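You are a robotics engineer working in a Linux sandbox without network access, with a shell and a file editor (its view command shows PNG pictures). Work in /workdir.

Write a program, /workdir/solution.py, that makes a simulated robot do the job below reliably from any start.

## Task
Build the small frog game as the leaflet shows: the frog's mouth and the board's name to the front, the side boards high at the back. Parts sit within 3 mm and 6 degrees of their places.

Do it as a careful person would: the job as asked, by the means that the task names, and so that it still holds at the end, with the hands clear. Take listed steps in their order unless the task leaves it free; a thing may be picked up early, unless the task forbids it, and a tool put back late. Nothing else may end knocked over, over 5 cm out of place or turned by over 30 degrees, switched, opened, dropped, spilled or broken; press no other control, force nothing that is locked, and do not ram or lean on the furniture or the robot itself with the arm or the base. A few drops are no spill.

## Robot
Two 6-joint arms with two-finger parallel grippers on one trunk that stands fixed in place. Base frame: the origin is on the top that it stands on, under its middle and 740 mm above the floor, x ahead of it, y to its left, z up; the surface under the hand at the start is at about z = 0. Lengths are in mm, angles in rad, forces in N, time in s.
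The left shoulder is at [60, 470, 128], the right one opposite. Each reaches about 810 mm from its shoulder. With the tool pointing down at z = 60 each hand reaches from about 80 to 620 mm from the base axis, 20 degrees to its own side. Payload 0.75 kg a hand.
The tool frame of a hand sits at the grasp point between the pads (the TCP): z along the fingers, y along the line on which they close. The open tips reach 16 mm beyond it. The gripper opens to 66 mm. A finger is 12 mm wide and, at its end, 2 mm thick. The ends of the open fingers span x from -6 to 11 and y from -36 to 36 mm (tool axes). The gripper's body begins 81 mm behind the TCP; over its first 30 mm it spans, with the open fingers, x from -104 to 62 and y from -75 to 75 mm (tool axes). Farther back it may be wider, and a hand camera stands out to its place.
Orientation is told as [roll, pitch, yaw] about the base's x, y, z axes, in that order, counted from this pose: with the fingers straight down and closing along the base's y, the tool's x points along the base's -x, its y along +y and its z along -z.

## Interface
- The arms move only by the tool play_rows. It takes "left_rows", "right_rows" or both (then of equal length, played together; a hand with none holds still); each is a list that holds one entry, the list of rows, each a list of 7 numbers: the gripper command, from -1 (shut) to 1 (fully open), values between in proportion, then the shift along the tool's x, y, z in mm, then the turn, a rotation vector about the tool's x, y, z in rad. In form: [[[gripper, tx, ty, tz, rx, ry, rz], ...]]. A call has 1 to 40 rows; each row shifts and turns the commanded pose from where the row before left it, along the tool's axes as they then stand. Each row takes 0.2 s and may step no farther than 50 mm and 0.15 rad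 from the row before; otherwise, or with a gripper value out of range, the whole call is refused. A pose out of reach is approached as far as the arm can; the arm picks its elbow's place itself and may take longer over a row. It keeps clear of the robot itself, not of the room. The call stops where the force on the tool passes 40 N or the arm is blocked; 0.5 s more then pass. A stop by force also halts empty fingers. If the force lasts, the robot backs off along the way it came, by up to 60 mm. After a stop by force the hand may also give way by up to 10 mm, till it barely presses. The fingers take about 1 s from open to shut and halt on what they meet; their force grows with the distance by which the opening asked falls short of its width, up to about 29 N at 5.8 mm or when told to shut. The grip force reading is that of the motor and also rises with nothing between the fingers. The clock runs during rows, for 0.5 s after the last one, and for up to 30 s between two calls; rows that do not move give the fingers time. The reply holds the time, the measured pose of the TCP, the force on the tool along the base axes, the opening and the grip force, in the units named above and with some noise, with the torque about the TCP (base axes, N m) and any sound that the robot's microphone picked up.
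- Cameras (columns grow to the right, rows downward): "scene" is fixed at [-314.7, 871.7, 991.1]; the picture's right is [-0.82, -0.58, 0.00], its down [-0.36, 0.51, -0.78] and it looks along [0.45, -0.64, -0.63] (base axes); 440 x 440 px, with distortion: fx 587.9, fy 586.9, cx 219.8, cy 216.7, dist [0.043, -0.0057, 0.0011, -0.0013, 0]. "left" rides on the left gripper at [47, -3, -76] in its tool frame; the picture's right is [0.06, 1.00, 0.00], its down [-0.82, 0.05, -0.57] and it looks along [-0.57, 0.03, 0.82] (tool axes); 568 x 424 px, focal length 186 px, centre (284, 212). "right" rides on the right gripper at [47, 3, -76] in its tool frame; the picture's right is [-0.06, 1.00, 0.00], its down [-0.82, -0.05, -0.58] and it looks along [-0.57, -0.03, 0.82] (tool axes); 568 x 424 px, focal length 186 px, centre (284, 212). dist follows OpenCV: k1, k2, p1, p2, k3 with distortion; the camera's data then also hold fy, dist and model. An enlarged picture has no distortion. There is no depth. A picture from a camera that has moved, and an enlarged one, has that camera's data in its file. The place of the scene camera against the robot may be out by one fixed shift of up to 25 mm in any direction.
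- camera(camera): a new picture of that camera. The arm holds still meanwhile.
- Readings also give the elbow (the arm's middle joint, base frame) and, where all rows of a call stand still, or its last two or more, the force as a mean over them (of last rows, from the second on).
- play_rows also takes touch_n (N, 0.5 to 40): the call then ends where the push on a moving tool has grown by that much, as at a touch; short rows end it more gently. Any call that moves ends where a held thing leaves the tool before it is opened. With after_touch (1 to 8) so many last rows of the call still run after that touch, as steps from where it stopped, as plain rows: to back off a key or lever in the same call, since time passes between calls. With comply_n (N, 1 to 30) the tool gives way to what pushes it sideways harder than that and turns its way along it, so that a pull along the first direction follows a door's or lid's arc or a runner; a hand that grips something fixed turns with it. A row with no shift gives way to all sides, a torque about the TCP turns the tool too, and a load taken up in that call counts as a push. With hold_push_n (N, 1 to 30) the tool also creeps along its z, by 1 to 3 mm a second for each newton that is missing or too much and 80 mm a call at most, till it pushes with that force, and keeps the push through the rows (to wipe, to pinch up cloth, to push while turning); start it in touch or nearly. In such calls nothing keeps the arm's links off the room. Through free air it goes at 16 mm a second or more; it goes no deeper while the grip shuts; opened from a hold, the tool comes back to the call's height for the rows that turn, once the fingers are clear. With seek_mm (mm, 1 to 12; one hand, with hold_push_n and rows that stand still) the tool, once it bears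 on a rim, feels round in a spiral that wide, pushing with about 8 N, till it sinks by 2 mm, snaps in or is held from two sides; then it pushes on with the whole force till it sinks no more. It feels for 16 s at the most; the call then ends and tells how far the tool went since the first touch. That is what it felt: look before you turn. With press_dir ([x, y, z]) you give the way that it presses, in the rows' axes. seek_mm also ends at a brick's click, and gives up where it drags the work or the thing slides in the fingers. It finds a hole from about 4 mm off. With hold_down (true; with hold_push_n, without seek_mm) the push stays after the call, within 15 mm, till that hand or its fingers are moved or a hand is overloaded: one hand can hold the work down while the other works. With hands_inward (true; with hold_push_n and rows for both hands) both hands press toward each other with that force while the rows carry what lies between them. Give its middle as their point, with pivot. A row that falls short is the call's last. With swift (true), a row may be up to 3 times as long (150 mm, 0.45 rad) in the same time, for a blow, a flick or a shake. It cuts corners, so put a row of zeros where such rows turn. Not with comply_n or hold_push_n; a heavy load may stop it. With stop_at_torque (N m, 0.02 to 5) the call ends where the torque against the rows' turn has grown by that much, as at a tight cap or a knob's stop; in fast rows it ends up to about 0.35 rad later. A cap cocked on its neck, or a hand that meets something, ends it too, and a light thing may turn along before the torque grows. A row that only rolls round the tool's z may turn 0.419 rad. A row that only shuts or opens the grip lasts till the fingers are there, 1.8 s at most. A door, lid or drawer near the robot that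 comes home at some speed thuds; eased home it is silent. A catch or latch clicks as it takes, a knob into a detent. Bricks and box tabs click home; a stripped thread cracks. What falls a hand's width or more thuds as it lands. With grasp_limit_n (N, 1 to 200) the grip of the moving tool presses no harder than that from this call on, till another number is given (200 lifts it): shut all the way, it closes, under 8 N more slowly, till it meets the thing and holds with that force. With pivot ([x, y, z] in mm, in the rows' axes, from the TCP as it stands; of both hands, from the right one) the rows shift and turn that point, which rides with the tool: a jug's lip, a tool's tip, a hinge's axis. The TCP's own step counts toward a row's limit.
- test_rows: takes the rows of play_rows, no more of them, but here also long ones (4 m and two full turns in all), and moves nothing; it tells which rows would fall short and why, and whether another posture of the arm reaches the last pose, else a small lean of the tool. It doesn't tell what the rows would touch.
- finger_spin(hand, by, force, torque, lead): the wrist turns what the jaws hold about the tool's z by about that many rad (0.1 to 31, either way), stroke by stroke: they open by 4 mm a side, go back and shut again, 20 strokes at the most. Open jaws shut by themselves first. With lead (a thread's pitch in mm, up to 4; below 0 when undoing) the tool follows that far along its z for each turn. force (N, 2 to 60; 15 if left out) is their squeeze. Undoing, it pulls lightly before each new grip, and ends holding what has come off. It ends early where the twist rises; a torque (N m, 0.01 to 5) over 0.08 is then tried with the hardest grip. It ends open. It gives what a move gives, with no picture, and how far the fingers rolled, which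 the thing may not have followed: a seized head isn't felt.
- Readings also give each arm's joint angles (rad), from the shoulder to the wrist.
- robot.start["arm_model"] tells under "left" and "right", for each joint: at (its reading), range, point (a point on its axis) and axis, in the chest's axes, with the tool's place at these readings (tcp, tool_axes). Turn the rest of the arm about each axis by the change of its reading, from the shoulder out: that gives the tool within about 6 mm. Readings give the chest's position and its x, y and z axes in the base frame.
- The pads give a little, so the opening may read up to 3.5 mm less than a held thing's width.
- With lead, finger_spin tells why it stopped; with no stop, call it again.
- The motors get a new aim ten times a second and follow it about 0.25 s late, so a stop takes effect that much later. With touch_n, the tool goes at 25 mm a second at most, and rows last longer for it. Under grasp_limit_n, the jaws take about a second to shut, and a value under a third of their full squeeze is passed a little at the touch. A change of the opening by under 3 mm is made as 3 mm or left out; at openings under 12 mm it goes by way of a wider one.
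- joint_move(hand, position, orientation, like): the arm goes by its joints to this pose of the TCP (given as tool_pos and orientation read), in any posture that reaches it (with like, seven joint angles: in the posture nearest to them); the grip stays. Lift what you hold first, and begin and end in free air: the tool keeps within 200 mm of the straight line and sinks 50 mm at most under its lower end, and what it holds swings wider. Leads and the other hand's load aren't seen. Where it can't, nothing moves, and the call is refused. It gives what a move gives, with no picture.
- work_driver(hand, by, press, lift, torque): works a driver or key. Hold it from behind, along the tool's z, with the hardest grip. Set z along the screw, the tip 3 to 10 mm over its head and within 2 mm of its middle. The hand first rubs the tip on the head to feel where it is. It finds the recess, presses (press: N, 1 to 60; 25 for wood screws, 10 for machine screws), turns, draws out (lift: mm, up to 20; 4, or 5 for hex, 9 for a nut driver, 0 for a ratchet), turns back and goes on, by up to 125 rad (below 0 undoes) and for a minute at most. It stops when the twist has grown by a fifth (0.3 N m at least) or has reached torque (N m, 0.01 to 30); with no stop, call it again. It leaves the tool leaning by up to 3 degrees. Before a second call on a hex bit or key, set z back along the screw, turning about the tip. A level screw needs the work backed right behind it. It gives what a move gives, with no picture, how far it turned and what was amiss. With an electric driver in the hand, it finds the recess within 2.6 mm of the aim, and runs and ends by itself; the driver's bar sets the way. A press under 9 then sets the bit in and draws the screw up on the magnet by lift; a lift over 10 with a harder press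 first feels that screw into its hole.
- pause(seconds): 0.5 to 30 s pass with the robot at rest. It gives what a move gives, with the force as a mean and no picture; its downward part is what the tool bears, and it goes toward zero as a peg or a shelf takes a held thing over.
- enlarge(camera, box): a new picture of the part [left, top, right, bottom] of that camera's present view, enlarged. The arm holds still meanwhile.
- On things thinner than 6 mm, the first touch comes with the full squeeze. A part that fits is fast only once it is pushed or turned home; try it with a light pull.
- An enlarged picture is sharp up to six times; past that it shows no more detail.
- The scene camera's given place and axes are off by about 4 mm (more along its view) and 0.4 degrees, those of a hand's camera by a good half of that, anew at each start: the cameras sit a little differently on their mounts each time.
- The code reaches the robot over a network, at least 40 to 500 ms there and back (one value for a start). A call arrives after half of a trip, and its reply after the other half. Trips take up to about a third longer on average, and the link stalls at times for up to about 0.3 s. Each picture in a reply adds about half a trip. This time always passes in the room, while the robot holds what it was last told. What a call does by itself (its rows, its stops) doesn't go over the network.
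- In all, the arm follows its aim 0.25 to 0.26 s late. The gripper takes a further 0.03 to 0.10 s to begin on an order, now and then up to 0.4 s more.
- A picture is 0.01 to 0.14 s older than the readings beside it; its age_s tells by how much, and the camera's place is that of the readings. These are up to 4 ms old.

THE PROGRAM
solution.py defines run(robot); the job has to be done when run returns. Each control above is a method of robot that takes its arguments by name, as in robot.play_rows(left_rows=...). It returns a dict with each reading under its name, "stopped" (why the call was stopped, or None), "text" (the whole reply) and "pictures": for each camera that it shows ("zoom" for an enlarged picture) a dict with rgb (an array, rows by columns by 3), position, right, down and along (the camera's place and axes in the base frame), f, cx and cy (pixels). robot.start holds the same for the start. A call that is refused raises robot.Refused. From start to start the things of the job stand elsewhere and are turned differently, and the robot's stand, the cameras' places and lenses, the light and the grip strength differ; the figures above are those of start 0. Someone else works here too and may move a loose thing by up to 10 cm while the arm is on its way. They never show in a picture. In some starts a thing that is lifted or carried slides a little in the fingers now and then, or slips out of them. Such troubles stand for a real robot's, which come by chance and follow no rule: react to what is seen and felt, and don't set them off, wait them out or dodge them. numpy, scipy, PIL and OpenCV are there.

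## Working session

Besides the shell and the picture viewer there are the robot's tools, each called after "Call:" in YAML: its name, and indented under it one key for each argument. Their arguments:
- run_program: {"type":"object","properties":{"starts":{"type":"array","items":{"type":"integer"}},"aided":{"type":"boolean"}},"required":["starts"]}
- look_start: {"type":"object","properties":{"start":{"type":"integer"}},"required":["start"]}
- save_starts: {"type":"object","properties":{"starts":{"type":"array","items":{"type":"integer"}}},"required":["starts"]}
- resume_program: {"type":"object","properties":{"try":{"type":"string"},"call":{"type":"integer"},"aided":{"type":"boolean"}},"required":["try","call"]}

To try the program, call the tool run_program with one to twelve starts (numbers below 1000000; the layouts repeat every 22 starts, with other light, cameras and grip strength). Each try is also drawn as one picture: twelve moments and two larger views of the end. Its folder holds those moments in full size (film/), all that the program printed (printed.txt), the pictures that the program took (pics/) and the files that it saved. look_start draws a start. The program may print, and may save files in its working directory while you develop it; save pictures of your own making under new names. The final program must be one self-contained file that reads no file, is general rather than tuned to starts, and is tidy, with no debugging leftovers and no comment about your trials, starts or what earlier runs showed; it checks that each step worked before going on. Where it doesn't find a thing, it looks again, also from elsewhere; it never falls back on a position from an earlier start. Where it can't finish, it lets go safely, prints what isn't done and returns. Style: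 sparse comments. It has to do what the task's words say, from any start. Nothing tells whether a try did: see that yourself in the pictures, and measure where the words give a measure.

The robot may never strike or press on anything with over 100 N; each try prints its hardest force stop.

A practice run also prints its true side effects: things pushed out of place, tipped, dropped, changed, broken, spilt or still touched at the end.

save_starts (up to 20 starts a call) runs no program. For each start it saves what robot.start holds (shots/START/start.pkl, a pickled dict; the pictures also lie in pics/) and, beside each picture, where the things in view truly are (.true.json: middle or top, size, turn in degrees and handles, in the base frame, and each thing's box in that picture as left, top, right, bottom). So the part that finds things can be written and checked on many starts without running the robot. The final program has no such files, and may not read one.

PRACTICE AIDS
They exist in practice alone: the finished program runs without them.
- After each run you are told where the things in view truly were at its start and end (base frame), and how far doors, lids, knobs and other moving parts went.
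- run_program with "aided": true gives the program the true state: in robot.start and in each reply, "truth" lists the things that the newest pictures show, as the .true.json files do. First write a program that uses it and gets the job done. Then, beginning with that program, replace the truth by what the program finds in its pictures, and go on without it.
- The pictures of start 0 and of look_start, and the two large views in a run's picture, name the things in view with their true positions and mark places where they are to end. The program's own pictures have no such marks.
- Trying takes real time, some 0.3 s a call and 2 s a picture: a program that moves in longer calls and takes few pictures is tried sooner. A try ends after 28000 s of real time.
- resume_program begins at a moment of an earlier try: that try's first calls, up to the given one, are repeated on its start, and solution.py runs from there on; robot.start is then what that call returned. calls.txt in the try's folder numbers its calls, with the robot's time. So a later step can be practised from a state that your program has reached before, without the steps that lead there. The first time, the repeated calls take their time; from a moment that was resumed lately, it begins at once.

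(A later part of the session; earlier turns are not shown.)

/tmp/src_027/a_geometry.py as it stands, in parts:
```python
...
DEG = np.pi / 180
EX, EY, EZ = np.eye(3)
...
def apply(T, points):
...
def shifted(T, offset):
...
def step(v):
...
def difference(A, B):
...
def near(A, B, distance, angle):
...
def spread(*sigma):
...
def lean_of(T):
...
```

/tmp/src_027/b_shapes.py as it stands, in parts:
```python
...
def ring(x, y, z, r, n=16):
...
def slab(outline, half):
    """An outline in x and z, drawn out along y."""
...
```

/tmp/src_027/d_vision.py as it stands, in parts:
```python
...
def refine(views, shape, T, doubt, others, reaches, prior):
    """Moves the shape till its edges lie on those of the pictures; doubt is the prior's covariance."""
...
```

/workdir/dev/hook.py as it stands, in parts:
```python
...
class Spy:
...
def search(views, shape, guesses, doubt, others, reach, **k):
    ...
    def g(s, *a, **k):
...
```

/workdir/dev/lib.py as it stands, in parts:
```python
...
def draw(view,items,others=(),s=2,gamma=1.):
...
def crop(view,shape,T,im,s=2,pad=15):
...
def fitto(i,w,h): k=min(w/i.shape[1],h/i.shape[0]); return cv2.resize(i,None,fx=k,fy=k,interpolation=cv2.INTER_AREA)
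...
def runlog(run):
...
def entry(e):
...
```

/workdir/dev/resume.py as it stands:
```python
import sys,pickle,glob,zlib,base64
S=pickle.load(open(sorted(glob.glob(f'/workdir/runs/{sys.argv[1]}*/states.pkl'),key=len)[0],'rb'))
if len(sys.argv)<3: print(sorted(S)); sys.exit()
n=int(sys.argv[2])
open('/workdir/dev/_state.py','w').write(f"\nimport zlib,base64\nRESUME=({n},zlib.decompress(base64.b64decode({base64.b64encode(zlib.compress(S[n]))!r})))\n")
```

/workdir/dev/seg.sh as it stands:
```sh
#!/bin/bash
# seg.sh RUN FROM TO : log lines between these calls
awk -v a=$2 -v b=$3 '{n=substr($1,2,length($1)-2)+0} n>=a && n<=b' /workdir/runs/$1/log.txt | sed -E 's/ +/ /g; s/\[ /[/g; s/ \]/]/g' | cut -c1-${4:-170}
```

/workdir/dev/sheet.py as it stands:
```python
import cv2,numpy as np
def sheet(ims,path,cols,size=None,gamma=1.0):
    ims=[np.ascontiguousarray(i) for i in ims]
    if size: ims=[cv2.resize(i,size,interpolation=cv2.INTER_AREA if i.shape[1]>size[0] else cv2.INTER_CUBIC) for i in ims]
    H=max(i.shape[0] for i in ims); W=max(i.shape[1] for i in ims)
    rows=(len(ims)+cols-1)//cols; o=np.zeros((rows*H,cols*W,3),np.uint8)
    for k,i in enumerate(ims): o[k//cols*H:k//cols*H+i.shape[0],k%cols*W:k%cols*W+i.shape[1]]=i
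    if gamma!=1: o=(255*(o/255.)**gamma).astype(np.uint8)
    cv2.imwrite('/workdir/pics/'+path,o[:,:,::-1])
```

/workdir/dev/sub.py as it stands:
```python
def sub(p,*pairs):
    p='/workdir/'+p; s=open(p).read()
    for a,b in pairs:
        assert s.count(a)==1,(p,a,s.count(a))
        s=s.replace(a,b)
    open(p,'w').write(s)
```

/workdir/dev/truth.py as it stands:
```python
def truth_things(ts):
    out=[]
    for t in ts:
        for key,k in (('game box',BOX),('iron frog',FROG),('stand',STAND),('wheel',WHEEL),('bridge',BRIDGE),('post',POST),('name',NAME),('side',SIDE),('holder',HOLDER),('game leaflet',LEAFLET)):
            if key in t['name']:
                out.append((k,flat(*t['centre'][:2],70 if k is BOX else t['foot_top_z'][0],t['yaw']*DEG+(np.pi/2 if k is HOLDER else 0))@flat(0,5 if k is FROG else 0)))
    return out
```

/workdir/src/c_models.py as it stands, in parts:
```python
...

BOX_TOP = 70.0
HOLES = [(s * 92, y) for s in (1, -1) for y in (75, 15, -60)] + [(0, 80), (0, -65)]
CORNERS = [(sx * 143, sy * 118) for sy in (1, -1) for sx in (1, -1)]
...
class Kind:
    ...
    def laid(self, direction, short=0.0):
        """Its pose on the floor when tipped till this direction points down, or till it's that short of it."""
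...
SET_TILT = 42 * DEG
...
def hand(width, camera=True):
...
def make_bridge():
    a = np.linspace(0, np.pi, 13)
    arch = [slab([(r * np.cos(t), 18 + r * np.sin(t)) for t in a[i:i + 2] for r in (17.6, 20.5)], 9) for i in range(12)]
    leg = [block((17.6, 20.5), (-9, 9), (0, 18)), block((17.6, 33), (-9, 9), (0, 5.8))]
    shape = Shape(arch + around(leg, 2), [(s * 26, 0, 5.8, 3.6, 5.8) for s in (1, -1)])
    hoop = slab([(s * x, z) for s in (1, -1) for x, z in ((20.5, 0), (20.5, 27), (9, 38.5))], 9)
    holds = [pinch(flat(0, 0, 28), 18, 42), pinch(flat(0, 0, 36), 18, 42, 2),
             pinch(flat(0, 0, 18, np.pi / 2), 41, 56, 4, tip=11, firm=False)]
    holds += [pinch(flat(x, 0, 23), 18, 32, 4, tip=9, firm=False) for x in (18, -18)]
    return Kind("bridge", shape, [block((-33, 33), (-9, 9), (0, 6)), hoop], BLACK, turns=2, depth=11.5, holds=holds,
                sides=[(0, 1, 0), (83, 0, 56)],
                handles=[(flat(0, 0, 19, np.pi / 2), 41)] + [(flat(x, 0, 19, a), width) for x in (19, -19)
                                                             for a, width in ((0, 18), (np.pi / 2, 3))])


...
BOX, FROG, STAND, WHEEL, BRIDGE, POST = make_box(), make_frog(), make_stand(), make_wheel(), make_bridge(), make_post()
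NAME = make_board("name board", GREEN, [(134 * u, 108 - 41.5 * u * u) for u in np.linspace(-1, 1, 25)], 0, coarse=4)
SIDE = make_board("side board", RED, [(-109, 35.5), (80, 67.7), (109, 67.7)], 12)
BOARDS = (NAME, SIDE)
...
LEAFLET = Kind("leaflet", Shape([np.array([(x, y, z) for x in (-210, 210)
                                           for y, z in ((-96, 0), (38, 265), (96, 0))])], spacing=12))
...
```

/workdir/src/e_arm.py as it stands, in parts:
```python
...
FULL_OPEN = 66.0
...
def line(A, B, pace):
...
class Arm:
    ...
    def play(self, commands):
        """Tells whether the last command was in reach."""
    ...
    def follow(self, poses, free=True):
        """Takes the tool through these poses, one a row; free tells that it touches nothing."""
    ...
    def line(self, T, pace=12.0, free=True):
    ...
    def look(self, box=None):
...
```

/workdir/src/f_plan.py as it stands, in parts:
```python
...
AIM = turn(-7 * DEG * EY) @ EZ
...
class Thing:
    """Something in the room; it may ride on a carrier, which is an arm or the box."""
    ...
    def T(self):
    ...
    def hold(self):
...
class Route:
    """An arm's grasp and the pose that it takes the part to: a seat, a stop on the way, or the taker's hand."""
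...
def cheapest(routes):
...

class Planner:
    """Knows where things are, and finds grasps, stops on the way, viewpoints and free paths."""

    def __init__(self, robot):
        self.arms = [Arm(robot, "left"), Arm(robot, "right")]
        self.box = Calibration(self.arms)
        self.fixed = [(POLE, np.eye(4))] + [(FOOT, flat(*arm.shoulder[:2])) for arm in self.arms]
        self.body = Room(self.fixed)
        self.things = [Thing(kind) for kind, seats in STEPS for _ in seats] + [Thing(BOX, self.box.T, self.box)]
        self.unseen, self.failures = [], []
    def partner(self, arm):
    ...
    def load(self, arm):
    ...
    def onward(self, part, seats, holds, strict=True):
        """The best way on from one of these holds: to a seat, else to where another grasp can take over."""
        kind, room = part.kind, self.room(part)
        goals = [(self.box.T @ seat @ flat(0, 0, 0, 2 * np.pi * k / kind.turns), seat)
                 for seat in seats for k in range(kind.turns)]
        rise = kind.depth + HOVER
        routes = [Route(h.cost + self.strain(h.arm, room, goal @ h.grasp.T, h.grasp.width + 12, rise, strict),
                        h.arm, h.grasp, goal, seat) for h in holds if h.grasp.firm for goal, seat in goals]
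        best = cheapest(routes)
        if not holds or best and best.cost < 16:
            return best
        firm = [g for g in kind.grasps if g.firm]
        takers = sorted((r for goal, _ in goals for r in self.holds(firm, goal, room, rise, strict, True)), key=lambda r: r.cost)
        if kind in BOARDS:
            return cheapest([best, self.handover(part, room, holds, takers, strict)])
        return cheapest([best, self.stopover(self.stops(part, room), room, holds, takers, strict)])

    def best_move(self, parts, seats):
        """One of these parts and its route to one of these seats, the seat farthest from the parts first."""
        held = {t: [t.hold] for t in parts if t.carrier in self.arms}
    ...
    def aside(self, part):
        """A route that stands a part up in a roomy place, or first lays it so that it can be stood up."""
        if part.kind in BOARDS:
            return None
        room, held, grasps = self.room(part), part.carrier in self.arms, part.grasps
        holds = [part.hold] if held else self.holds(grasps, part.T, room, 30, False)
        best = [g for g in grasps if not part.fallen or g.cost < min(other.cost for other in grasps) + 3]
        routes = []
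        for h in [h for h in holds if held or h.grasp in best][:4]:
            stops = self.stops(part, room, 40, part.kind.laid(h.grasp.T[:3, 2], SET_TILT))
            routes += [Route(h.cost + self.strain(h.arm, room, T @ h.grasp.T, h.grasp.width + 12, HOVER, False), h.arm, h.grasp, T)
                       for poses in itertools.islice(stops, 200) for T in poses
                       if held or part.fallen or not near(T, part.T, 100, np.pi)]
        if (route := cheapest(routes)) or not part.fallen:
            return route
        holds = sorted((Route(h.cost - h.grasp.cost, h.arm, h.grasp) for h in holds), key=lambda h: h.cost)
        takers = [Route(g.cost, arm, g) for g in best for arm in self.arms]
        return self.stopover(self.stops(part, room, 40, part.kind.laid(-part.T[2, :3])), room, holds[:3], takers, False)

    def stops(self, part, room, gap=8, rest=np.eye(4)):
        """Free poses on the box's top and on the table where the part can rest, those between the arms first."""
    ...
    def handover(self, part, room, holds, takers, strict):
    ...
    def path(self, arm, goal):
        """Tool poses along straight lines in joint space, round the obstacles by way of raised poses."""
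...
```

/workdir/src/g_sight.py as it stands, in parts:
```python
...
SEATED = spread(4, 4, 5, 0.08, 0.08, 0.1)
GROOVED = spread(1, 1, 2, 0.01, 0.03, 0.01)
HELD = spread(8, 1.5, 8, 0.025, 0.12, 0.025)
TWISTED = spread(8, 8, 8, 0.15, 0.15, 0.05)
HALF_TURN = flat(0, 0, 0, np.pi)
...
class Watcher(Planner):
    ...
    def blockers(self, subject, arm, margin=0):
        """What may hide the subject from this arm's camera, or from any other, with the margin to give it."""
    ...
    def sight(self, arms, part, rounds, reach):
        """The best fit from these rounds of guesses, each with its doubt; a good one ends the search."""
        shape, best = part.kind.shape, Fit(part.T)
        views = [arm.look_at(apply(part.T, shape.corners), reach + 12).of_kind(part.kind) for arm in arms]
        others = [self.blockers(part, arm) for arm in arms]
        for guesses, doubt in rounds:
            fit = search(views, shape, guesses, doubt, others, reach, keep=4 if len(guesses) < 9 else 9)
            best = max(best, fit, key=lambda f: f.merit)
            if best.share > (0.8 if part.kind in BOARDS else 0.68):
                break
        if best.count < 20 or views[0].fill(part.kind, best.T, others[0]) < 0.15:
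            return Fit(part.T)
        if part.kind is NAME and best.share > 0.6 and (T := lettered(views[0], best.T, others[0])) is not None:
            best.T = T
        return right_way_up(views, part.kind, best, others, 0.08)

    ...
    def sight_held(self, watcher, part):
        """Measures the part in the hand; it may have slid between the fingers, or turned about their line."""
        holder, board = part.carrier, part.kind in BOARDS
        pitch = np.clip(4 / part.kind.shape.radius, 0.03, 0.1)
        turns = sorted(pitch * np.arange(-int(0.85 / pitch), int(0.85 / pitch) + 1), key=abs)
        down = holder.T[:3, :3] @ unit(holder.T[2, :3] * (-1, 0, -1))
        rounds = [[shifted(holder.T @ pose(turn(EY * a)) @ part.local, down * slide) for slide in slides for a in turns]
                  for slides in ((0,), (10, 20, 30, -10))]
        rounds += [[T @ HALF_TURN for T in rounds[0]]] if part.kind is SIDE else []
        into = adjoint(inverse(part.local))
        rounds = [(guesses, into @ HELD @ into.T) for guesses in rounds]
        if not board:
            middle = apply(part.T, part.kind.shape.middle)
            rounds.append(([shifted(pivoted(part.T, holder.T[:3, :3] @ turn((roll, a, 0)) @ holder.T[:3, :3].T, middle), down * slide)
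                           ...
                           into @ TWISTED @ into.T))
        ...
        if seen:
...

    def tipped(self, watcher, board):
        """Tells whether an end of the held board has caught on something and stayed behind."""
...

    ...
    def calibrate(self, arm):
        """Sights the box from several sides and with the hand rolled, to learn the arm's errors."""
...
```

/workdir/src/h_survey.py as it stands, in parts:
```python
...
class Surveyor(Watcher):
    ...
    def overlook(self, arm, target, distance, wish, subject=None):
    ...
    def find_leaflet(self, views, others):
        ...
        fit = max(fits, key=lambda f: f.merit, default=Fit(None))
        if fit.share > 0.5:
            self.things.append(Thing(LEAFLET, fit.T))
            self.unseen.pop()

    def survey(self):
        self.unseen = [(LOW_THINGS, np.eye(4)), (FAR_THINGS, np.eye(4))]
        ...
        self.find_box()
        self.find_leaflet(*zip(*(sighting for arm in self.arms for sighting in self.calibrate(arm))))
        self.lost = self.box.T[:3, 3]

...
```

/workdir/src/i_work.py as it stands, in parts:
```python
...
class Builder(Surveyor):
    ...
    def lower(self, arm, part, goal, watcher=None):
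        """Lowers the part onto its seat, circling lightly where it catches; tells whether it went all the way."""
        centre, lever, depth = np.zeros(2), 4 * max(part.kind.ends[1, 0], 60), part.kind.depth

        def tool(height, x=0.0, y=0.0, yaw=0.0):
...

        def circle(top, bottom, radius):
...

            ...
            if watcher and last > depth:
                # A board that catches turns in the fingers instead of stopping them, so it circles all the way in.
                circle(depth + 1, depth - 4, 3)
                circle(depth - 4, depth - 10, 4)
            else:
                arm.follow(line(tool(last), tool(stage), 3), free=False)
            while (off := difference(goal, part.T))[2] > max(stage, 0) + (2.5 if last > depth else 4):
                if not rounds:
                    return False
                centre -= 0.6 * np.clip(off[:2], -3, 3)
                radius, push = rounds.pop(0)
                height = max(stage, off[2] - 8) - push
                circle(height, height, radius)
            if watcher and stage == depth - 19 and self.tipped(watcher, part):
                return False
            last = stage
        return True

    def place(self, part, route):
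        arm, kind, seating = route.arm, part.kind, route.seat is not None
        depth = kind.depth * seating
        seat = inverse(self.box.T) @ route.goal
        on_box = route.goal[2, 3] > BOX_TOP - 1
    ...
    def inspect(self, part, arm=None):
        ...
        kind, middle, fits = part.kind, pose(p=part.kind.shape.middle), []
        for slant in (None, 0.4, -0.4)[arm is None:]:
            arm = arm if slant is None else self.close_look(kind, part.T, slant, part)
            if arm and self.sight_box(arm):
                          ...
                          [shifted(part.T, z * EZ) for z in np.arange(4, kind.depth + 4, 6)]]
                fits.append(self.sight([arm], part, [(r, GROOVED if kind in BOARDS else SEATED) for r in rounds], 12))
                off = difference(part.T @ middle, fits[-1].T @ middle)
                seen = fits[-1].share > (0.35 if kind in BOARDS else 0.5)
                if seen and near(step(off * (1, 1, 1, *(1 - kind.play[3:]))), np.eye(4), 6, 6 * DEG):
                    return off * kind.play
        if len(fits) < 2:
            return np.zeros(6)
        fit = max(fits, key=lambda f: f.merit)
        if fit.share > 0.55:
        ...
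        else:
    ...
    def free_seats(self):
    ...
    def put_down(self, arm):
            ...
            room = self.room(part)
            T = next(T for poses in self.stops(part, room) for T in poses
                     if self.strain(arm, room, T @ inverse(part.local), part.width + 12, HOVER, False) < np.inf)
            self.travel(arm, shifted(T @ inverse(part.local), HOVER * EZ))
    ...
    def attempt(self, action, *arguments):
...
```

View /workdir/pics/a.png

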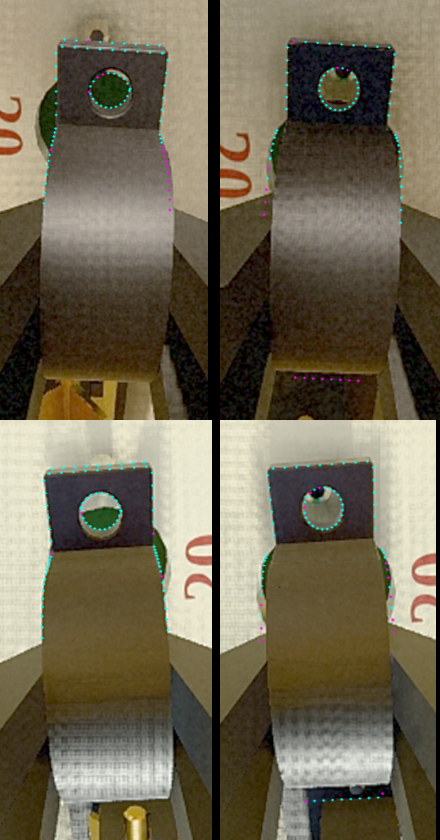

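```bash
cd /workdir && cp -r src /tmp/src_038 && python - <<'E'
import sys; sys.path.insert(0,'dev')
from sub import sub
sub('src/c_models.py',
("""    a = np.linspace(0, np.pi, 13)
    arch = [slab([(r * np.cos(t), 18 + r * np.sin(t)) for t in a[i:i + 2] for r in (17.6, 20.5)], 9) for i in range(12)]
""","""    rim = ring(0, 0, 0, 1, 24)[[0, *range(13), 12], :2]
    arch = [slab(np.vstack([20.5 * b, *(r * (b + side) / 2 for r in (17.7, 20.5) for side in (a, c))]) + (0, 18), 9)
            for a, b, c in zip(rim, rim[1:], rim[2:])]
"""),
("BOX_TOP = 70.0\n","BOX_TOP, POST_FOOT = 70.0, 21.0\n"))
sub('src/g_sight.py',
("""    def tipped(self, watcher, board):""","""    def tipped(self, watcher, board):"""))
sub('src/f_plan.py',
("""        if kind in BOARDS:
            return cheapest([best, self.handover(part, room, holds, takers, strict)])
""","""        if kind in BOARDS:
            best = cheapest([best, self.handover(part, room, holds, takers, strict)])
            if best or strict or not takers:
                return best
            return self.handover(part, room, holds, [Route(g.cost, self.partner(takers[0].arm), g) for g in firm], strict)
"""),
("""            stops = self.stops(part, room, 40, part.kind.laid(h.grasp.T[:3, 2], SET_TILT))
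""","""            stops = self.stops(part, room, 40, on_tips(part.kind.laid(h.grasp.T[:3, 2], SET_TILT), h.grasp))
"""),
("""class Planner:
""","""def on_tips(rest, grasp):
    \"\"\"A part's resting pose, raised if the fingers that hold it would reach lower than it.\"\"\"
    return shifted(rest, max(2 - apply(rest @ grasp.T, hand(FULL_OPEN).corners)[:, 2].min(), 0) * EZ)


class Planner:
"""))
sub('src/i_work.py',
("""            T = next(T for poses in self.stops(part, room) for T in poses
""","""            T = next(T for poses in self.stops(part, room, rest=on_tips(np.eye(4), part.hold.grasp)) for T in poses
"""),
('''        """Lowers the part onto its seat, circling lightly where it catches; tells whether it went all the way."""
''','''        """Lowers the part onto its seat, circling lightly where it catches; tells whether it went all the way.
        A board catches at the posts' tops and feet and then turns in the fingers, so it circles past both, watched."""
'''),
("""                # A board that catches turns in the fingers instead of stopping them, so it circles all the way in.
                circle(depth + 1, depth - 4, 3)
                circle(depth - 4, depth - 10, 4)
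""","""                circle(depth + 1, depth - 4, 3)
                circle(depth - 4, depth - 10, 4)
            elif watcher and last > POST_FOOT > stage:
                circle(last, stage, 3.5)
"""),
("""                centre -= 0.6 * np.clip(off[:2], -3, 3)
                radius, push = rounds.pop(0)
                height = max(stage, off[2] - 8) - push
                circle(height, height, radius)
""","""                radius, push = rounds.pop(0)
                if watcher and stage < POST_FOOT:
                    self.sight_held(watcher, part)
                    centre[0] += 2 * np.sign(difference(goal, part.T)[4])
                    arm.follow(line(arm.T, tool(POST_FOOT + 12), 3), free=False)
                    circle(POST_FOOT + 7, POST_FOOT - 7, 3)
                    arm.follow(line(tool(POST_FOOT - 7), tool(stage), 3), free=False)
                else:
                    centre -= 0.6 * np.clip(off[:2], -3, 3)
                    height = max(stage, off[2] - 8) - push
                    circle(height, height, radius)
"""),
("""        for slant in (None, 0.4, -0.4)[arm is None:]:
""","""        board = kind in BOARDS
        for slant in ((None, 0.9, -0.9) if board else (None, 0.4, -0.4))[arm is None:]:
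"""),
("[(r, GROOVED if kind in BOARDS else SEATED) for r in rounds]","[(r, GROOVED if board else SEATED) for r in rounds]"),
("""                seen = fits[-1].share > (0.35 if kind in BOARDS else 0.5)
                if seen and near(step(off * (1, 1, 1, *(1 - kind.play[3:]))), np.eye(4), 6, 6 * DEG):
                    return off * kind.play
        if len(fits) < 2:
            return np.zeros(6)
""","""                seen = fits[-1].share > (0.35 if board else 0.5)
                if seen and near(step(off * (1, 1, 1, *(1 - kind.play[3:]))), np.eye(4), 6, 6 * DEG):
                    return off * kind.play
                if board and fits[-1].share > 0.75:
                    break
        else:
            if len(fits) < 2:
                return np.zeros(6)
"""))
sub('src/h_survey.py',
("""        if fit.share > 0.5:
            self.things.append(Thing(LEAFLET, fit.T))
            self.unseen.pop()
""","""        if fit.share > 0.5:
            self.things.append(Thing(LEAFLET, fit.T))
            self.unseen.pop()
        return fit.share > 0.5
"""),
("""        self.find_leaflet(*zip(*(sighting for arm in self.arms for sighting in self.calibrate(arm))))
""","""        found = self.find_leaflet(*zip(*(sighting for arm in self.arms for sighting in self.calibrate(arm))))
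        for y, arm in itertools.product((0, 120, -120), self.arms):
            if not found and self.overlook(arm, (560, y, 130), 300, lambda R: 6 * (1 - R @ AIM @ (0.75, 0, -0.66))):
                found = self.find_leaflet([arm.look()], [self.blockers(None, arm)])
"""))
E
cat > /tmp/t_br.py <<'E'
import os; os.chdir('/workdir')
exec(open('dev/lib.py').read())
old=[];new=[];st=[[],[]]
for f in sorted(glob.glob('runs/03[68]_*/log.pkl'))[int(sys.argv[1])::2]:
    L=pickle.load(open(f,'rb')); last=None
    for i,e in enumerate(L):
        if e['kind']=='bridge' and e['call']!=last and e['tag'] in ('sight_held','sight_standing','inspect'):
            last=e['call']; vs,k,oths=entry(e)
            fit=search(vs,k.shape,e['guesses'],e['doubt'],oths,e['reach'],**e['kw'])
            if e['tag']!='sight_held': st[0].append(e['share']); st[1].append(fit.share); continue
            ts=[t for t in e['truth'] if t['name'].endswith(k.name)]
            def err(T):
                c=apply(T,k.shape.middle); t=min(ts,key=lambda t:np.linalg.norm(t['centre']-c)); return c[2]-t['centre'][2], abs(lean_of(T)/DEG-t['tilt'])
            old.append((*err(e['fit']),e['share'])); new.append((*err(fit.T),fit.share))
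            if max(old[-1][1],new[-1][1])>4: print(f.split('/')[1],i,np.round(old[-1],1),np.round(new[-1],1))
for a in (old,new): a=np.array(a); print(len(a),'dz sd %.1f'%a[:,0].std(),'lean err',np.percentile(a[:,1],[50,90,100]),'share',np.percentile(a[:,2],[0,10,50]))
print('standing/inspect',[np.percentile(s,[0,10,50]) for s in st])
E
(timeout 500 python /tmp/t_br.py 0 > /tmp/o0 2>&1 &) ; timeout 500 python /tmp/t_br.py 1; sleep 5; cat /tmp/o0
```

```text
036_start26 77 [-0.4  4.3  0.9] [-0.4  4.3  0.9]
036_start28 58 [-0.5  3.9  0.9] [0.8 5.  0.9]
036_start31 70 [-3.3  4.2  0.8] [-2.9  5.   0.8]
036_start31 72 [-0.3  0.6  1. ] [-2.7  5.3  0.8]
036_start33 56 [0.8 4.4 0.8] [0.9 2.9 0.8]
036_start40 66 [3.2 6.5 0.7] [1.  1.1 0.8]
036_start40 68 [4.4 8.1 0.8] [3.6 0.8 0.8]
038_start24 57 [ 3.2 10.5  0.9] [1.9 8.5 0.8]
038_start30 85 [1.6 3.2 0.7] [0.8 4.4 0.7]
038_start41 50 [-4.   3.9  0.7] [-3.4  5.1  0.8]
58 dz sd 1.4 lean err [ 0.78  4.   10.52] share [0.68 0.79 0.91]
58 dz sd 1.1 lean err [0.61 4.36 8.52] share [0.74 0.8  0.9 ]
standing/inspect [array([0.74, 0.81, 0.89]), array([0.71, 0.8 , 0.88])]
036_start22 57 [-1.4  0.1  0.9] [2.1 8.7 0.7]
036_start29 70 [1.3 5.3 0.8] [1.6 4.6 0.8]
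036_start29 74 [4.2 6.4 0.7] [1.4 2.1 0.8]
038_start25 64 [4.8 8.8 0.8] [1.7 4.8 0.8]
038_start49 57 [0.7 0.5 0.8] [1.7 4.1 0.8]
65 dz sd 1.1 lean err [0.53 2.03 8.79] share [0.71 0.79 0.92]
65 dz sd 0.8 lean err [0.54 2.35 8.7 ] share [0.71 0.79 0.9 ]
standing/inspect [array([0.76, 0.81, 0.9 ]), array([0.75, 0.8 , 0.9 ])]
```

```bash
cd /workdir && cat > /tmp/t_b2.py <<'E'
import os; os.chdir('/workdir')
exec(open('dev/lib.py').read())
ims=[]
for run,i in (('038_start24',57),('036_start22',57),('038_start25',64),('036_start26',77),('038_start41',50),('036_start31',72)):
    L=runlog(run); e=L[i]; vs,k,oths=entry(e)
    fit=search(vs,k.shape,e['guesses'],e['doubt'],oths,e['reach'],**e['kw'])
    stay=refine(vs,k.shape,e['guesses'][0],e['doubt'],oths,(6,4,3,2,2),e['guesses'][0])
    print(run,i,'%.2f n%d'%(fit.share,fit.count),difference(e['guesses'][0],fit.T)/[1,1,1,DEG,DEG,DEG],'stay %.2f n%d'%(stay.share,stay.count),difference(e['guesses'][0],stay.T)/[1,1,1,DEG,DEG,DEG])
    im=draw(vs[0],[(k.shape,fit.T)],oths[0],s=2,gamma=.55); ims.append(fitto(crop(vs[0],k.shape,fit.T,im,s=2,pad=25),560,480))
sheet(ims,'a.png',6)
E
python /tmp/t_b2.py
```

```text
038_start24 57 0.77 n73 [-0.48 -0.14  3.81 -0.67 11.73 -0.01] stay 0.73 n64 [-0.6  -0.13  2.17  0.2   7.26  0.03]
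036_start22 57 0.71 n73 [  6.42  -1.35  -5.35  -0.18 -20.87  -0.38] stay 0.34 n92 [-1.51 -0.75  0.92 -0.17  0.63 -0.46]
038_start25 64 0.75 n74 [ 0.65 -0.06  2.22  0.37 -5.36 -0.13] stay 0.75 n74 [ 0.65 -0.06  2.22  0.37 -5.36 -0.14]
036_start26 77 0.88 n72 [ 0.79 -0.02  0.75 -0.01 -4.17 -0.02] stay 0.86 n64 [ 0.76 -0.03  0.41 -0.02 -3.19 -0.03]
038_start41 50 0.78 n70 [-0.59 -0.04 -2.62  0.79  6.35 -0.12] stay 0.85 n70 [ 0.07 -0.09  0.13 -0.19  0.04 -0.09]
036_start31 72 0.84 n73 [ 0.23 -0.09  0.28  0.08 -0.95  0.27] stay 0.84 n73 [ 0.24 -0.09  0.28  0.08 -0.98  0.27]
```

View /workdir/pics/a.png

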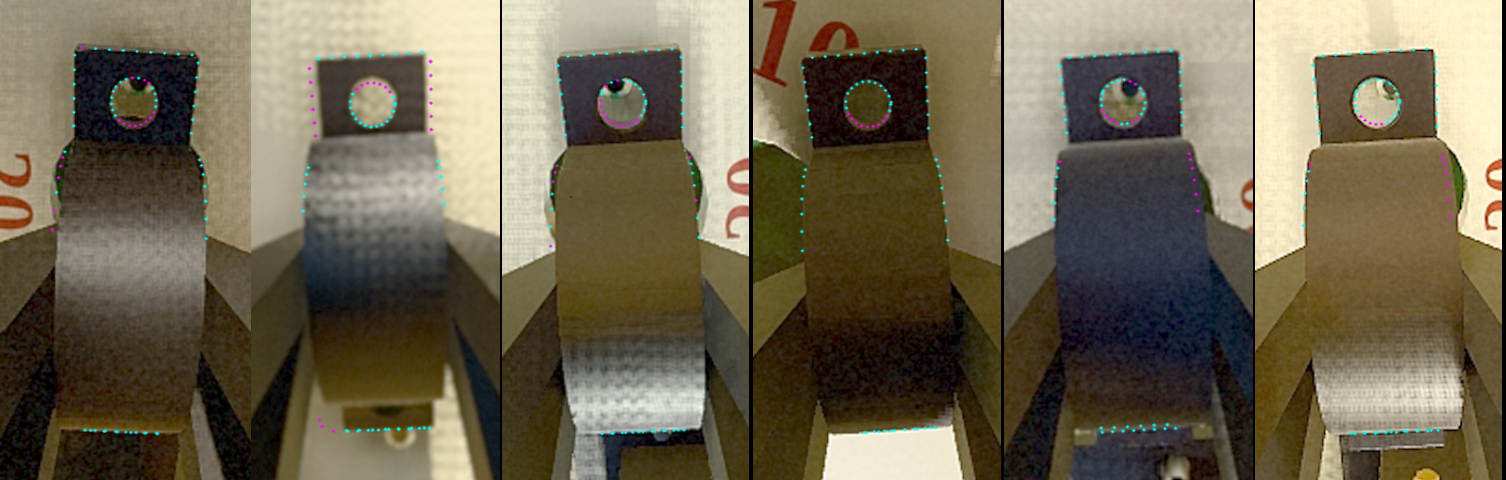

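```bash
cd /workdir && cat > /tmp/t_b3.py <<'E'
import os; os.chdir('/workdir')
exec(open('dev/lib.py').read())
rows=[]
for f in sorted(glob.glob('runs/03[68]_*/log.pkl'))[int(sys.argv[1])::2]:
    L=pickle.load(open(f,'rb')); last=None
    for i,e in enumerate(L):
        if e['kind']=='bridge' and e['call']!=last and e['tag']=='sight_held':
            last=e['call']; vs,k,oths=entry(e)
            w=np.linalg.inv(e['doubt']); ax=np.zeros(6); ax[4]=1
            still=search(vs,k.shape,e['guesses'][:1],np.linalg.inv(w+np.outer(ax,ax)/0.005**2),oths,e['reach'])
            free=search(vs,k.shape,e['guesses'],e['doubt'],oths,e['reach'],**e['kw'])
            ts=[t for t in e['truth'] if t['name'].endswith(k.name)]
            def err(T):
                c=apply(T,k.shape.middle); t=min(ts,key=lambda t:np.linalg.norm(t['centre']-c)); return abs(lean_of(T)/DEG-t['tilt'])
            rows.append((still.share,err(still.T),free.share,err(free.T),still.merit,free.merit))
pickle.dump(rows,open('/tmp/b3_%s.pkl'%sys.argv[1],'wb'))
E
(python /tmp/t_b3.py 0 & python /tmp/t_b3.py 1; wait); python - <<'E'
import pickle,numpy as np
r=np.array(pickle.load(open('/tmp/b3_0.pkl','rb'))+pickle.load(open('/tmp/b3_1.pkl','rb')))
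np.set_printoptions(precision=2,suppress=True)
print('free',np.percentile(r[:,3],[50,90,97,100]),'still',np.percentile(r[:,1],[50,90,97,100]))
for th in (.68,.72,.76,.8,.85):
    e=np.where((r[:,0]>th)|(r[:,4]>r[:,5]),r[:,1],r[:,3]); print(th,np.percentile(e,[50,90,97,100]),(e>4).sum())
print(r[(r[:,1]>3.5)|(r[:,3]>3.5)][:,:4])
E
```

```text
free [0.55 3.17 5.06 8.7 ] still [0.6  3.55 6.2  9.79]
0.68 [0.59 3.37 6.04 8.81] 8
0.72 [0.59 3.17 6.04 8.81] 7
0.76 [0.55 1.88 4.39 8.7 ] 4
0.8 [0.55 1.88 5.26 8.7 ] 5
0.85 [0.54 1.85 4.16 8.7 ] 4
[[0.49 9.54 0.71 8.7 ]
 [0.87 0.71 0.79 4.61]
 [0.82 6.71 0.88 0.08]
 [0.75 4.67 0.9  1.02]
 [0.82 0.54 0.75 4.81]
 [0.64 9.79 0.93 0.01]
 [0.75 4.55 0.88 0.05]
 [0.83 3.72 0.79 2.82]
 [0.89 0.77 0.8  4.14]
 [0.89 0.14 0.88 4.32]
 [0.89 3.72 0.89 3.66]
 [0.75 3.88 0.86 1.52]
 [0.76 0.62 0.91 5.03]
 [0.95 0.21 0.84 4.96]
 [0.83 5.7  0.84 5.27]
 [0.55 5.94 1.   0.05]
 [0.76 8.81 0.81 0.78]
 [0.66 2.72 0.77 8.52]
 [0.76 1.6  0.74 4.44]
 [0.7  5.43 0.74 0.94]
 [0.88 0.64 0.78 5.12]
 [0.77 3.56 0.91 0.59]]
```

```bash
cd /workdir && python - <<'E'
import sys; sys.path.insert(0,'dev')
from sub import sub
sub('src/g_sight.py',
("if best.share > (0.8 if part.kind in BOARDS else 0.68):","if best.share > {BRIDGE: 0.85, NAME: 0.8, SIDE: 0.8}.get(part.kind, 0.68):"),
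("TWISTED = ","UNTURNED = spread(8, 1.5, 8, 0.025, 0.005, 0.025)\nTWISTED = "),
("""        if not board:
            middle""","""        if part.kind is BRIDGE:
            # Its arch looks much the same when turned, so a turn has to show clearly.
            rounds.insert(0, ([part.T], into @ UNTURNED @ into.T))
        if not board:
            middle"""))
E
cat > dev/x_seam.py <<'E'

def main(W):
    for _ in range(3):
        W.attempt(W.advance)
        if not W.free_seats(): break
    for t in W.things:
        if t.kind in BOARDS and t.seat is not None: W.attempt(W.trim, t, 0)
E
python dev/resume.py 038_start44 506; dev/build.sh dev dev/_state.py dev/x_seam.py
```

```text
dev 2117 lines
```

Call:
resume_program:
  try: "038_start44"
  call: 506
  aided: true

```text
start 44: the program ran to its end; ended at 1147 s after 41 calls; force stops 0; side effects: none; picture: runs/039_start44/film.png
truly, at the start (base frame, mm): frog game box middle [247.0, 73.0, 44.0], turned -83.0 degrees; grooved corner post middle [391.0, -274.0, 35.0], turned 93.0 degrees; grooved corner post middle [294.0, -349.0, 35.0], turned -101.0 degrees; grooved corner post middle [347.0, -326.0, 35.0], turned 46.0 degrees; grooved corner post middle [49.0, -306.0, 35.0], turned -89.0 degrees; green name board middle [311.0, 398.0, 60.0], turned 20.0 degrees; red side board middle [328.0, 353.0, 40.0], turned 20.0 degrees; red side board middle [344.0, 308.0, 40.0], turned 20.0 degrees; green iron frog middle [303.0, -185.0, 30.0], turned -58.0 degrees; black mill stand middle [467.0, -374.0, 22.0], turned 150.0 degrees; brass paddle wheel middle [477.0, -235.0, 15.0], turned -145.0 degrees; black iron bridge middle [170.0, -218.0, 19.0], turned 119.0 degrees; black iron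 bridge middle [165.0, -360.0, 19.0], turned 20.0 degrees; wooden board holder middle [328.0, 353.0, 10.0], turned -70.0 degrees; frog game leaflet middle [591.0, 104.0, 133.0], turned -85.0 degrees
truly, at the end (base frame, mm): frog game box middle [247.0, 73.0, 44.0], turned -83.0 degrees; grooved corner post middle [381.0, -54.0, 105.0], turned -173.0 degrees; grooved corner post middle [146.0, -82.0, 105.0], turned -167.0 degrees; grooved corner post middle [347.0, 229.0, 105.0], turned -81.0 degrees; grooved corner post middle [113.0, 202.0, 105.0], turned -175.0 degrees; green name board middle [364.0, 88.0, 124.0], turned -83.0 degrees; red side board middle [229.0, 215.0, 104.0], turned 7.0 degrees; red side board middle [265.0, -67.0, 104.0], turned 7.0 degrees; green iron frog middle [254.0, 74.0, 100.0], turned -83.0 degrees; black mill stand middle [183.0, 66.0, 92.0], turned -83.0 degrees; brass paddle wheel middle [182.0, 66.0, 103.0], turned -83.0 degrees; black iron bridge middle [176.0, 158.0, 89.0], turned 97.0 degrees; black iron bridge middle [197.0, -24.0, 89.0], turned -83.0 degrees; wooden board holder middle [328.0, 352.0, 10.0], turned -70.0 degrees; frog game leaflet middle [591.0, 104.0, 133.0], turned -85.0 degrees
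calls 547 pics 17 real 131 cpu 5
```

```bash
cd /workdir; r=$(ls runs | tail -n 1); echo $r; dev/seg.sh $r 0 2000 140 | grep -v "travel\|settle\|sight_box\|grip" | head -60
```

```text
039_start44
[506] PLAN side board right from [319.4 -58.7 198.3] to [267.3 -66.7 70.] tilt 15 cost 0.5 t 1061
[513] #2 sight_held side board share 0.87 n 228 moved [-2.8 -2.3 2.] [-1.8 0. -0.1] | vs truth [4. 0. 0.3] [-1.9 0.4 0.5]
[517] #4 sight_held side board share 0.88 n 226 moved [-0.2 0.2 -0.] [0.3 -0.2 0.2] | vs truth [4.7 1.5 0.6] [0.3 -0.3 0.6]
[522] circle 63 at [1.9 0.4 67.] [0.3 -0.2 0.1] F [-2.2 -2.6 -1.] w 4.8
[523] circle 63 at [2.4 -0. 61.6] [0.3 -0.2 0.1] F [-1.9 -4.3 -0.9] w 4.8
[524] lower 51 at [0.9 -0.4 51.5] [-0. -0. 0.1] F [1.1 -0.4 0.3] w 4.8
[526] #5 sight_held side board share 0.83 n 197 moved [2.2 1.2 -0.2] [-0.2 -0.4 0.1] | vs truth [4.4 1. 0.3] [-0.2 -0.4 0.6]
[527] lower 39 at [0.7 -0.3 38.9] [-0. -0.1 -0.] F [0.2 -0.2 1.9] w 4.8
[528] lower 27 at [0.4 -0.1 28.6] [0. -0.2 0.2] F [-1.5 -2.1 2.7] w 4.8
[529] circle 15 at [-0.4 -0.5 16.2] [-0. 0.1 0.] F [-4.1 -5.9 2.5] w 4.8
[530] lower 3 at [-0.7 -0.5 3.] [0.1 0. -0.1] F [-2. -2.4 4.3] w 4.8
[531] lower -4 at [-0.7 -0.2 0.2] [0.1 0. -0.1] F [-0.8 -2.9 6.5] w 4.8
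[536] #7 inspect side board share 0.85 n 112 moved [0.5 0. -1.7] [0.4 0.1 -0.1] | vs truth [2.8 0.2 -1.7] [0.4 0.1 0.3]
[536] inspected side board off 0.0 turned 0.0 [([265.0, -67.0, 104.0], 7.0, 0)]
[540] #9 inspect name board share 0.88 n 230 moved [-0.9 0.7 0.7] [1.5 -0. 0.] | vs truth [-3.1 2.9 0.7] [1.5 -0. 0.4]
[540] inspected name board off -0.0 turned 0.0 [([364.0, 88.0, 124.0], -83.0, 0)]
[544] #11 inspect side board share 0.85 n 164 moved [0.6 2.3 0.1] [1.1 0. -0.1] | vs truth [3.1 2.4 0.1] [1.1 0. 0.3]
[544] inspected side board off 0.0 turned 0.0 [([265.0, -67.0, 104.0], 7.0, 0)]
[547] #13 inspect side board share 0.99 n 112 moved [-0. -0.3 -1.4] [0. -0.2 -0.2] | vs truth [1.8 1.4 -1.4] [0. -0.2 0.2]
[547] inspected side board off -0.0 turned 0.0 [([229.0, 215.0, 104.0], 7.0, 0)]
[547] END [('frog game box', [247.0, 73.0, 44.0], -83.0, 0), ('grooved corner post', [381.0, -54.0, 105.0], -173.0, 0), ('grooved corner pos
[547] left [12. 11. -3. -2. 13. 13. 925. 714. 978. -1. -0. -0. 349. 187. -1417. -2. -5. -1. -1. -27. 75. 12. -0. -0. -0.] [[3.7 -18.8 -6. -0
 [4.1 10.7 7. 2.1 1.9 5.4]]
[547] right [20. 3. -9. -25. -33. -1. 552. 133. 562. -0. -0. -0. -393. -264. -1225. -3. 2. -1. 1. -56. -4. 64. 0. 0. 0.] [[8.6 -20.9 -8.1 5.
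 [5.1 10.4 9.6 2.2 2. 4.6]]
```

```bash
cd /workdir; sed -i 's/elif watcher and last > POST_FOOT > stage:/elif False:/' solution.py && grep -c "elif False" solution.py
```

```text
1
```

Call:
resume_program:
  try: "038_start44"
  call: 506
  aided: true

```text
start 44: the program ran to its end; ended at 1152 s after 45 calls; force stops 0; side effects: none; picture: runs/040_start44/film.png
truly, at the start (base frame, mm): frog game box middle [247.0, 73.0, 44.0], turned -83.0 degrees; grooved corner post middle [391.0, -274.0, 35.0], turned 93.0 degrees; grooved corner post middle [294.0, -349.0, 35.0], turned -101.0 degrees; grooved corner post middle [347.0, -326.0, 35.0], turned 46.0 degrees; grooved corner post middle [49.0, -306.0, 35.0], turned -89.0 degrees; green name board middle [311.0, 398.0, 60.0], turned 20.0 degrees; red side board middle [328.0, 353.0, 40.0], turned 20.0 degrees; red side board middle [344.0, 308.0, 40.0], turned 20.0 degrees; green iron frog middle [303.0, -185.0, 30.0], turned -58.0 degrees; black mill stand middle [467.0, -374.0, 22.0], turned 150.0 degrees; brass paddle wheel middle [477.0, -235.0, 15.0], turned -145.0 degrees; black iron bridge middle [170.0, -218.0, 19.0], turned 119.0 degrees; black iron bridge middle [165.0, -360.0, 19.0], turned 20.0 degrees; wooden board holder middle [328.0, 353.0, 10.0], turned -70.0 degrees; frog game leaflet middle [591.0, 104.0, 133.0], turned -85.0 degrees
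truly, at the end (base frame, mm): frog game box middle [247.0, 73.0, 44.0], turned -83.0 degrees; grooved corner post middle [381.0, -54.0, 105.0], turned -174.0 degrees; grooved corner post middle [146.0, -82.0, 105.0], turned -171.0 degrees; grooved corner post middle [347.0, 229.0, 105.0], turned -81.0 degrees; grooved corner post middle [113.0, 202.0, 105.0], turned -175.0 degrees; green name board middle [364.0, 88.0, 124.0], turned -83.0 degrees; red side board middle [229.0, 215.0, 104.0], turned 7.0 degrees; red side board middle [264.0, -68.0, 104.0], turned 7.0 degrees; green iron frog middle [254.0, 74.0, 100.0], turned -83.0 degrees; black mill stand middle [183.0, 66.0, 92.0], turned -83.0 degrees; brass paddle wheel middle [182.0, 66.0, 103.0], turned -83.0 degrees; black iron bridge middle [176.0, 158.0, 89.0], turned 97.0 degrees; black iron bridge middle [197.0, -24.0, 89.0], turned -83.0 degrees; wooden board holder middle [328.0, 352.0, 10.0], turned -70.0 degrees; frog game leaflet middle [591.0, 104.0, 133.0], turned -85.0 degrees
calls 551 pics 19 real 153 cpu 7
```

```bash
cd /workdir; r=$(ls runs | tail -n 1); echo $r; dev/seg.sh $r 527 2000 140 | grep -v "travel\|settle\|sight_box\|grip" | head -24
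```

```text
040_start44
[527] lower 27 at [0.7 0.4 29.5] [0.3 -0.2 -0.2] F [-1.9 -0.4 2.8] w 4.8
[528] lower 15 at [0.2 1.1 20.4] [0.5 -0.2 -0.2] F [-1.8 -1.5 6.6] w 4.8
[530] #6 sight_held side board share 0.85 n 165 moved [2.9 0.5 0.2] [-0.3 -1.5 -0.7] | vs truth [5.3 0.9 2.6] [0.2 -1.7 0.6]
[531] lower 15 at [0.3 -0.5 33.4] [-0.1 -0.1 -0.4] F [0.7 -0.4 -2.] w 4.8
[532] circle 15 at [-0.5 -0.8 16.8] [0.1 -0.3 -0.2] F [-4.7 -5.8 1.5] w 4.8
[533] lower 15 at [-0.5 -0.9 16.7] [0.1 -0.3 -0.2] F [-1.2 -2.9 0.4] w 4.8
[534] lower 3 at [-1.6 -0.5 5.7] [0. -0. -0.1] F [-0.2 -1.3 2.] w 4.8
[535] lower -4 at [-1. -0.3 -0.2] [0. 0. -0.1] F [-0.5 -2.7 5.] w 4.8
[540] #8 inspect side board share 0.68 n 112 moved [0.1 0.4 -1.9] [-0.2 0. -0.1] | vs truth [3.6 1.5 -1.9] [-0.2 0. 0.4]
[540] #9 inspect side board share 0.70 n 112 moved [0.2 1. -5.2] [-0.4 0. -0.1] | vs truth [3.7 2.1 -1.2] [-0.4 0. 0.4]
[540] inspected side board off 0.0 turned 0.0 [([264.0, -68.0, 104.0], 7.0, 0)]
[544] #11 inspect name board share 0.95 n 230 moved [-1.1 0.2 0.5] [1.4 -0.1 0.1] | vs truth [-3.3 2.5 0.5] [1.4 -0.1 0.5]
[544] inspected name board off -0.0 turned 0.0 [([364.0, 88.0, 124.0], -83.0, 0)]
[548] #13 inspect side board share 0.79 n 112 moved [-0.4 0.3 0.1] [-0.3 -0.1 -0.1] | vs truth [3.2 1.3 0.1] [-0.3 -0.1 0.3]
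[548] #14 inspect side board share 0.86 n 164 moved [0.3 1.2 -3.6] [0.9 -0.1 0.] | vs truth [3.9 2.2 0.4] [0.9 -0.1 0.5]
[548] inspected side board off 0.0 turned 0.0 [([264.0, -68.0, 104.0], 7.0, 0)]
[551] #16 inspect side board share 1.00 n 112 moved [-0. -0.3 -1.3] [0. -0.1 -0.2] | vs truth [1.9 1.5 -1.3] [0. -0.1 0.2]
[551] inspected side board off -0.0 turned 0.0 [([229.0, 215.0, 104.0], 7.0, 0)]
[551] END [('frog game box', [247.0, 73.0, 44.0], -83.0, 0), ('grooved corner post', [381.0, -54.0, 105.0], -174.0, 0), ('grooved corner pos
[551] left [12. 10. -2. -2. 13. 13. 934. 815. 838. -1. -0. -0. 350. 170. -1594. -2. -5. -1. -1. -32. 137. -18. -0. -0. 0.] [[4.4 -21.2 -3.9 
[551] right [21. 4. -10. -25. -33. -0. 552. 139. 553. -0. -0. -0. -395. -248. -1174. -3. 2. -1. 1. -63. -26. 49. 0. 0. 0.] [[0.7 -18.2 -13.2
```

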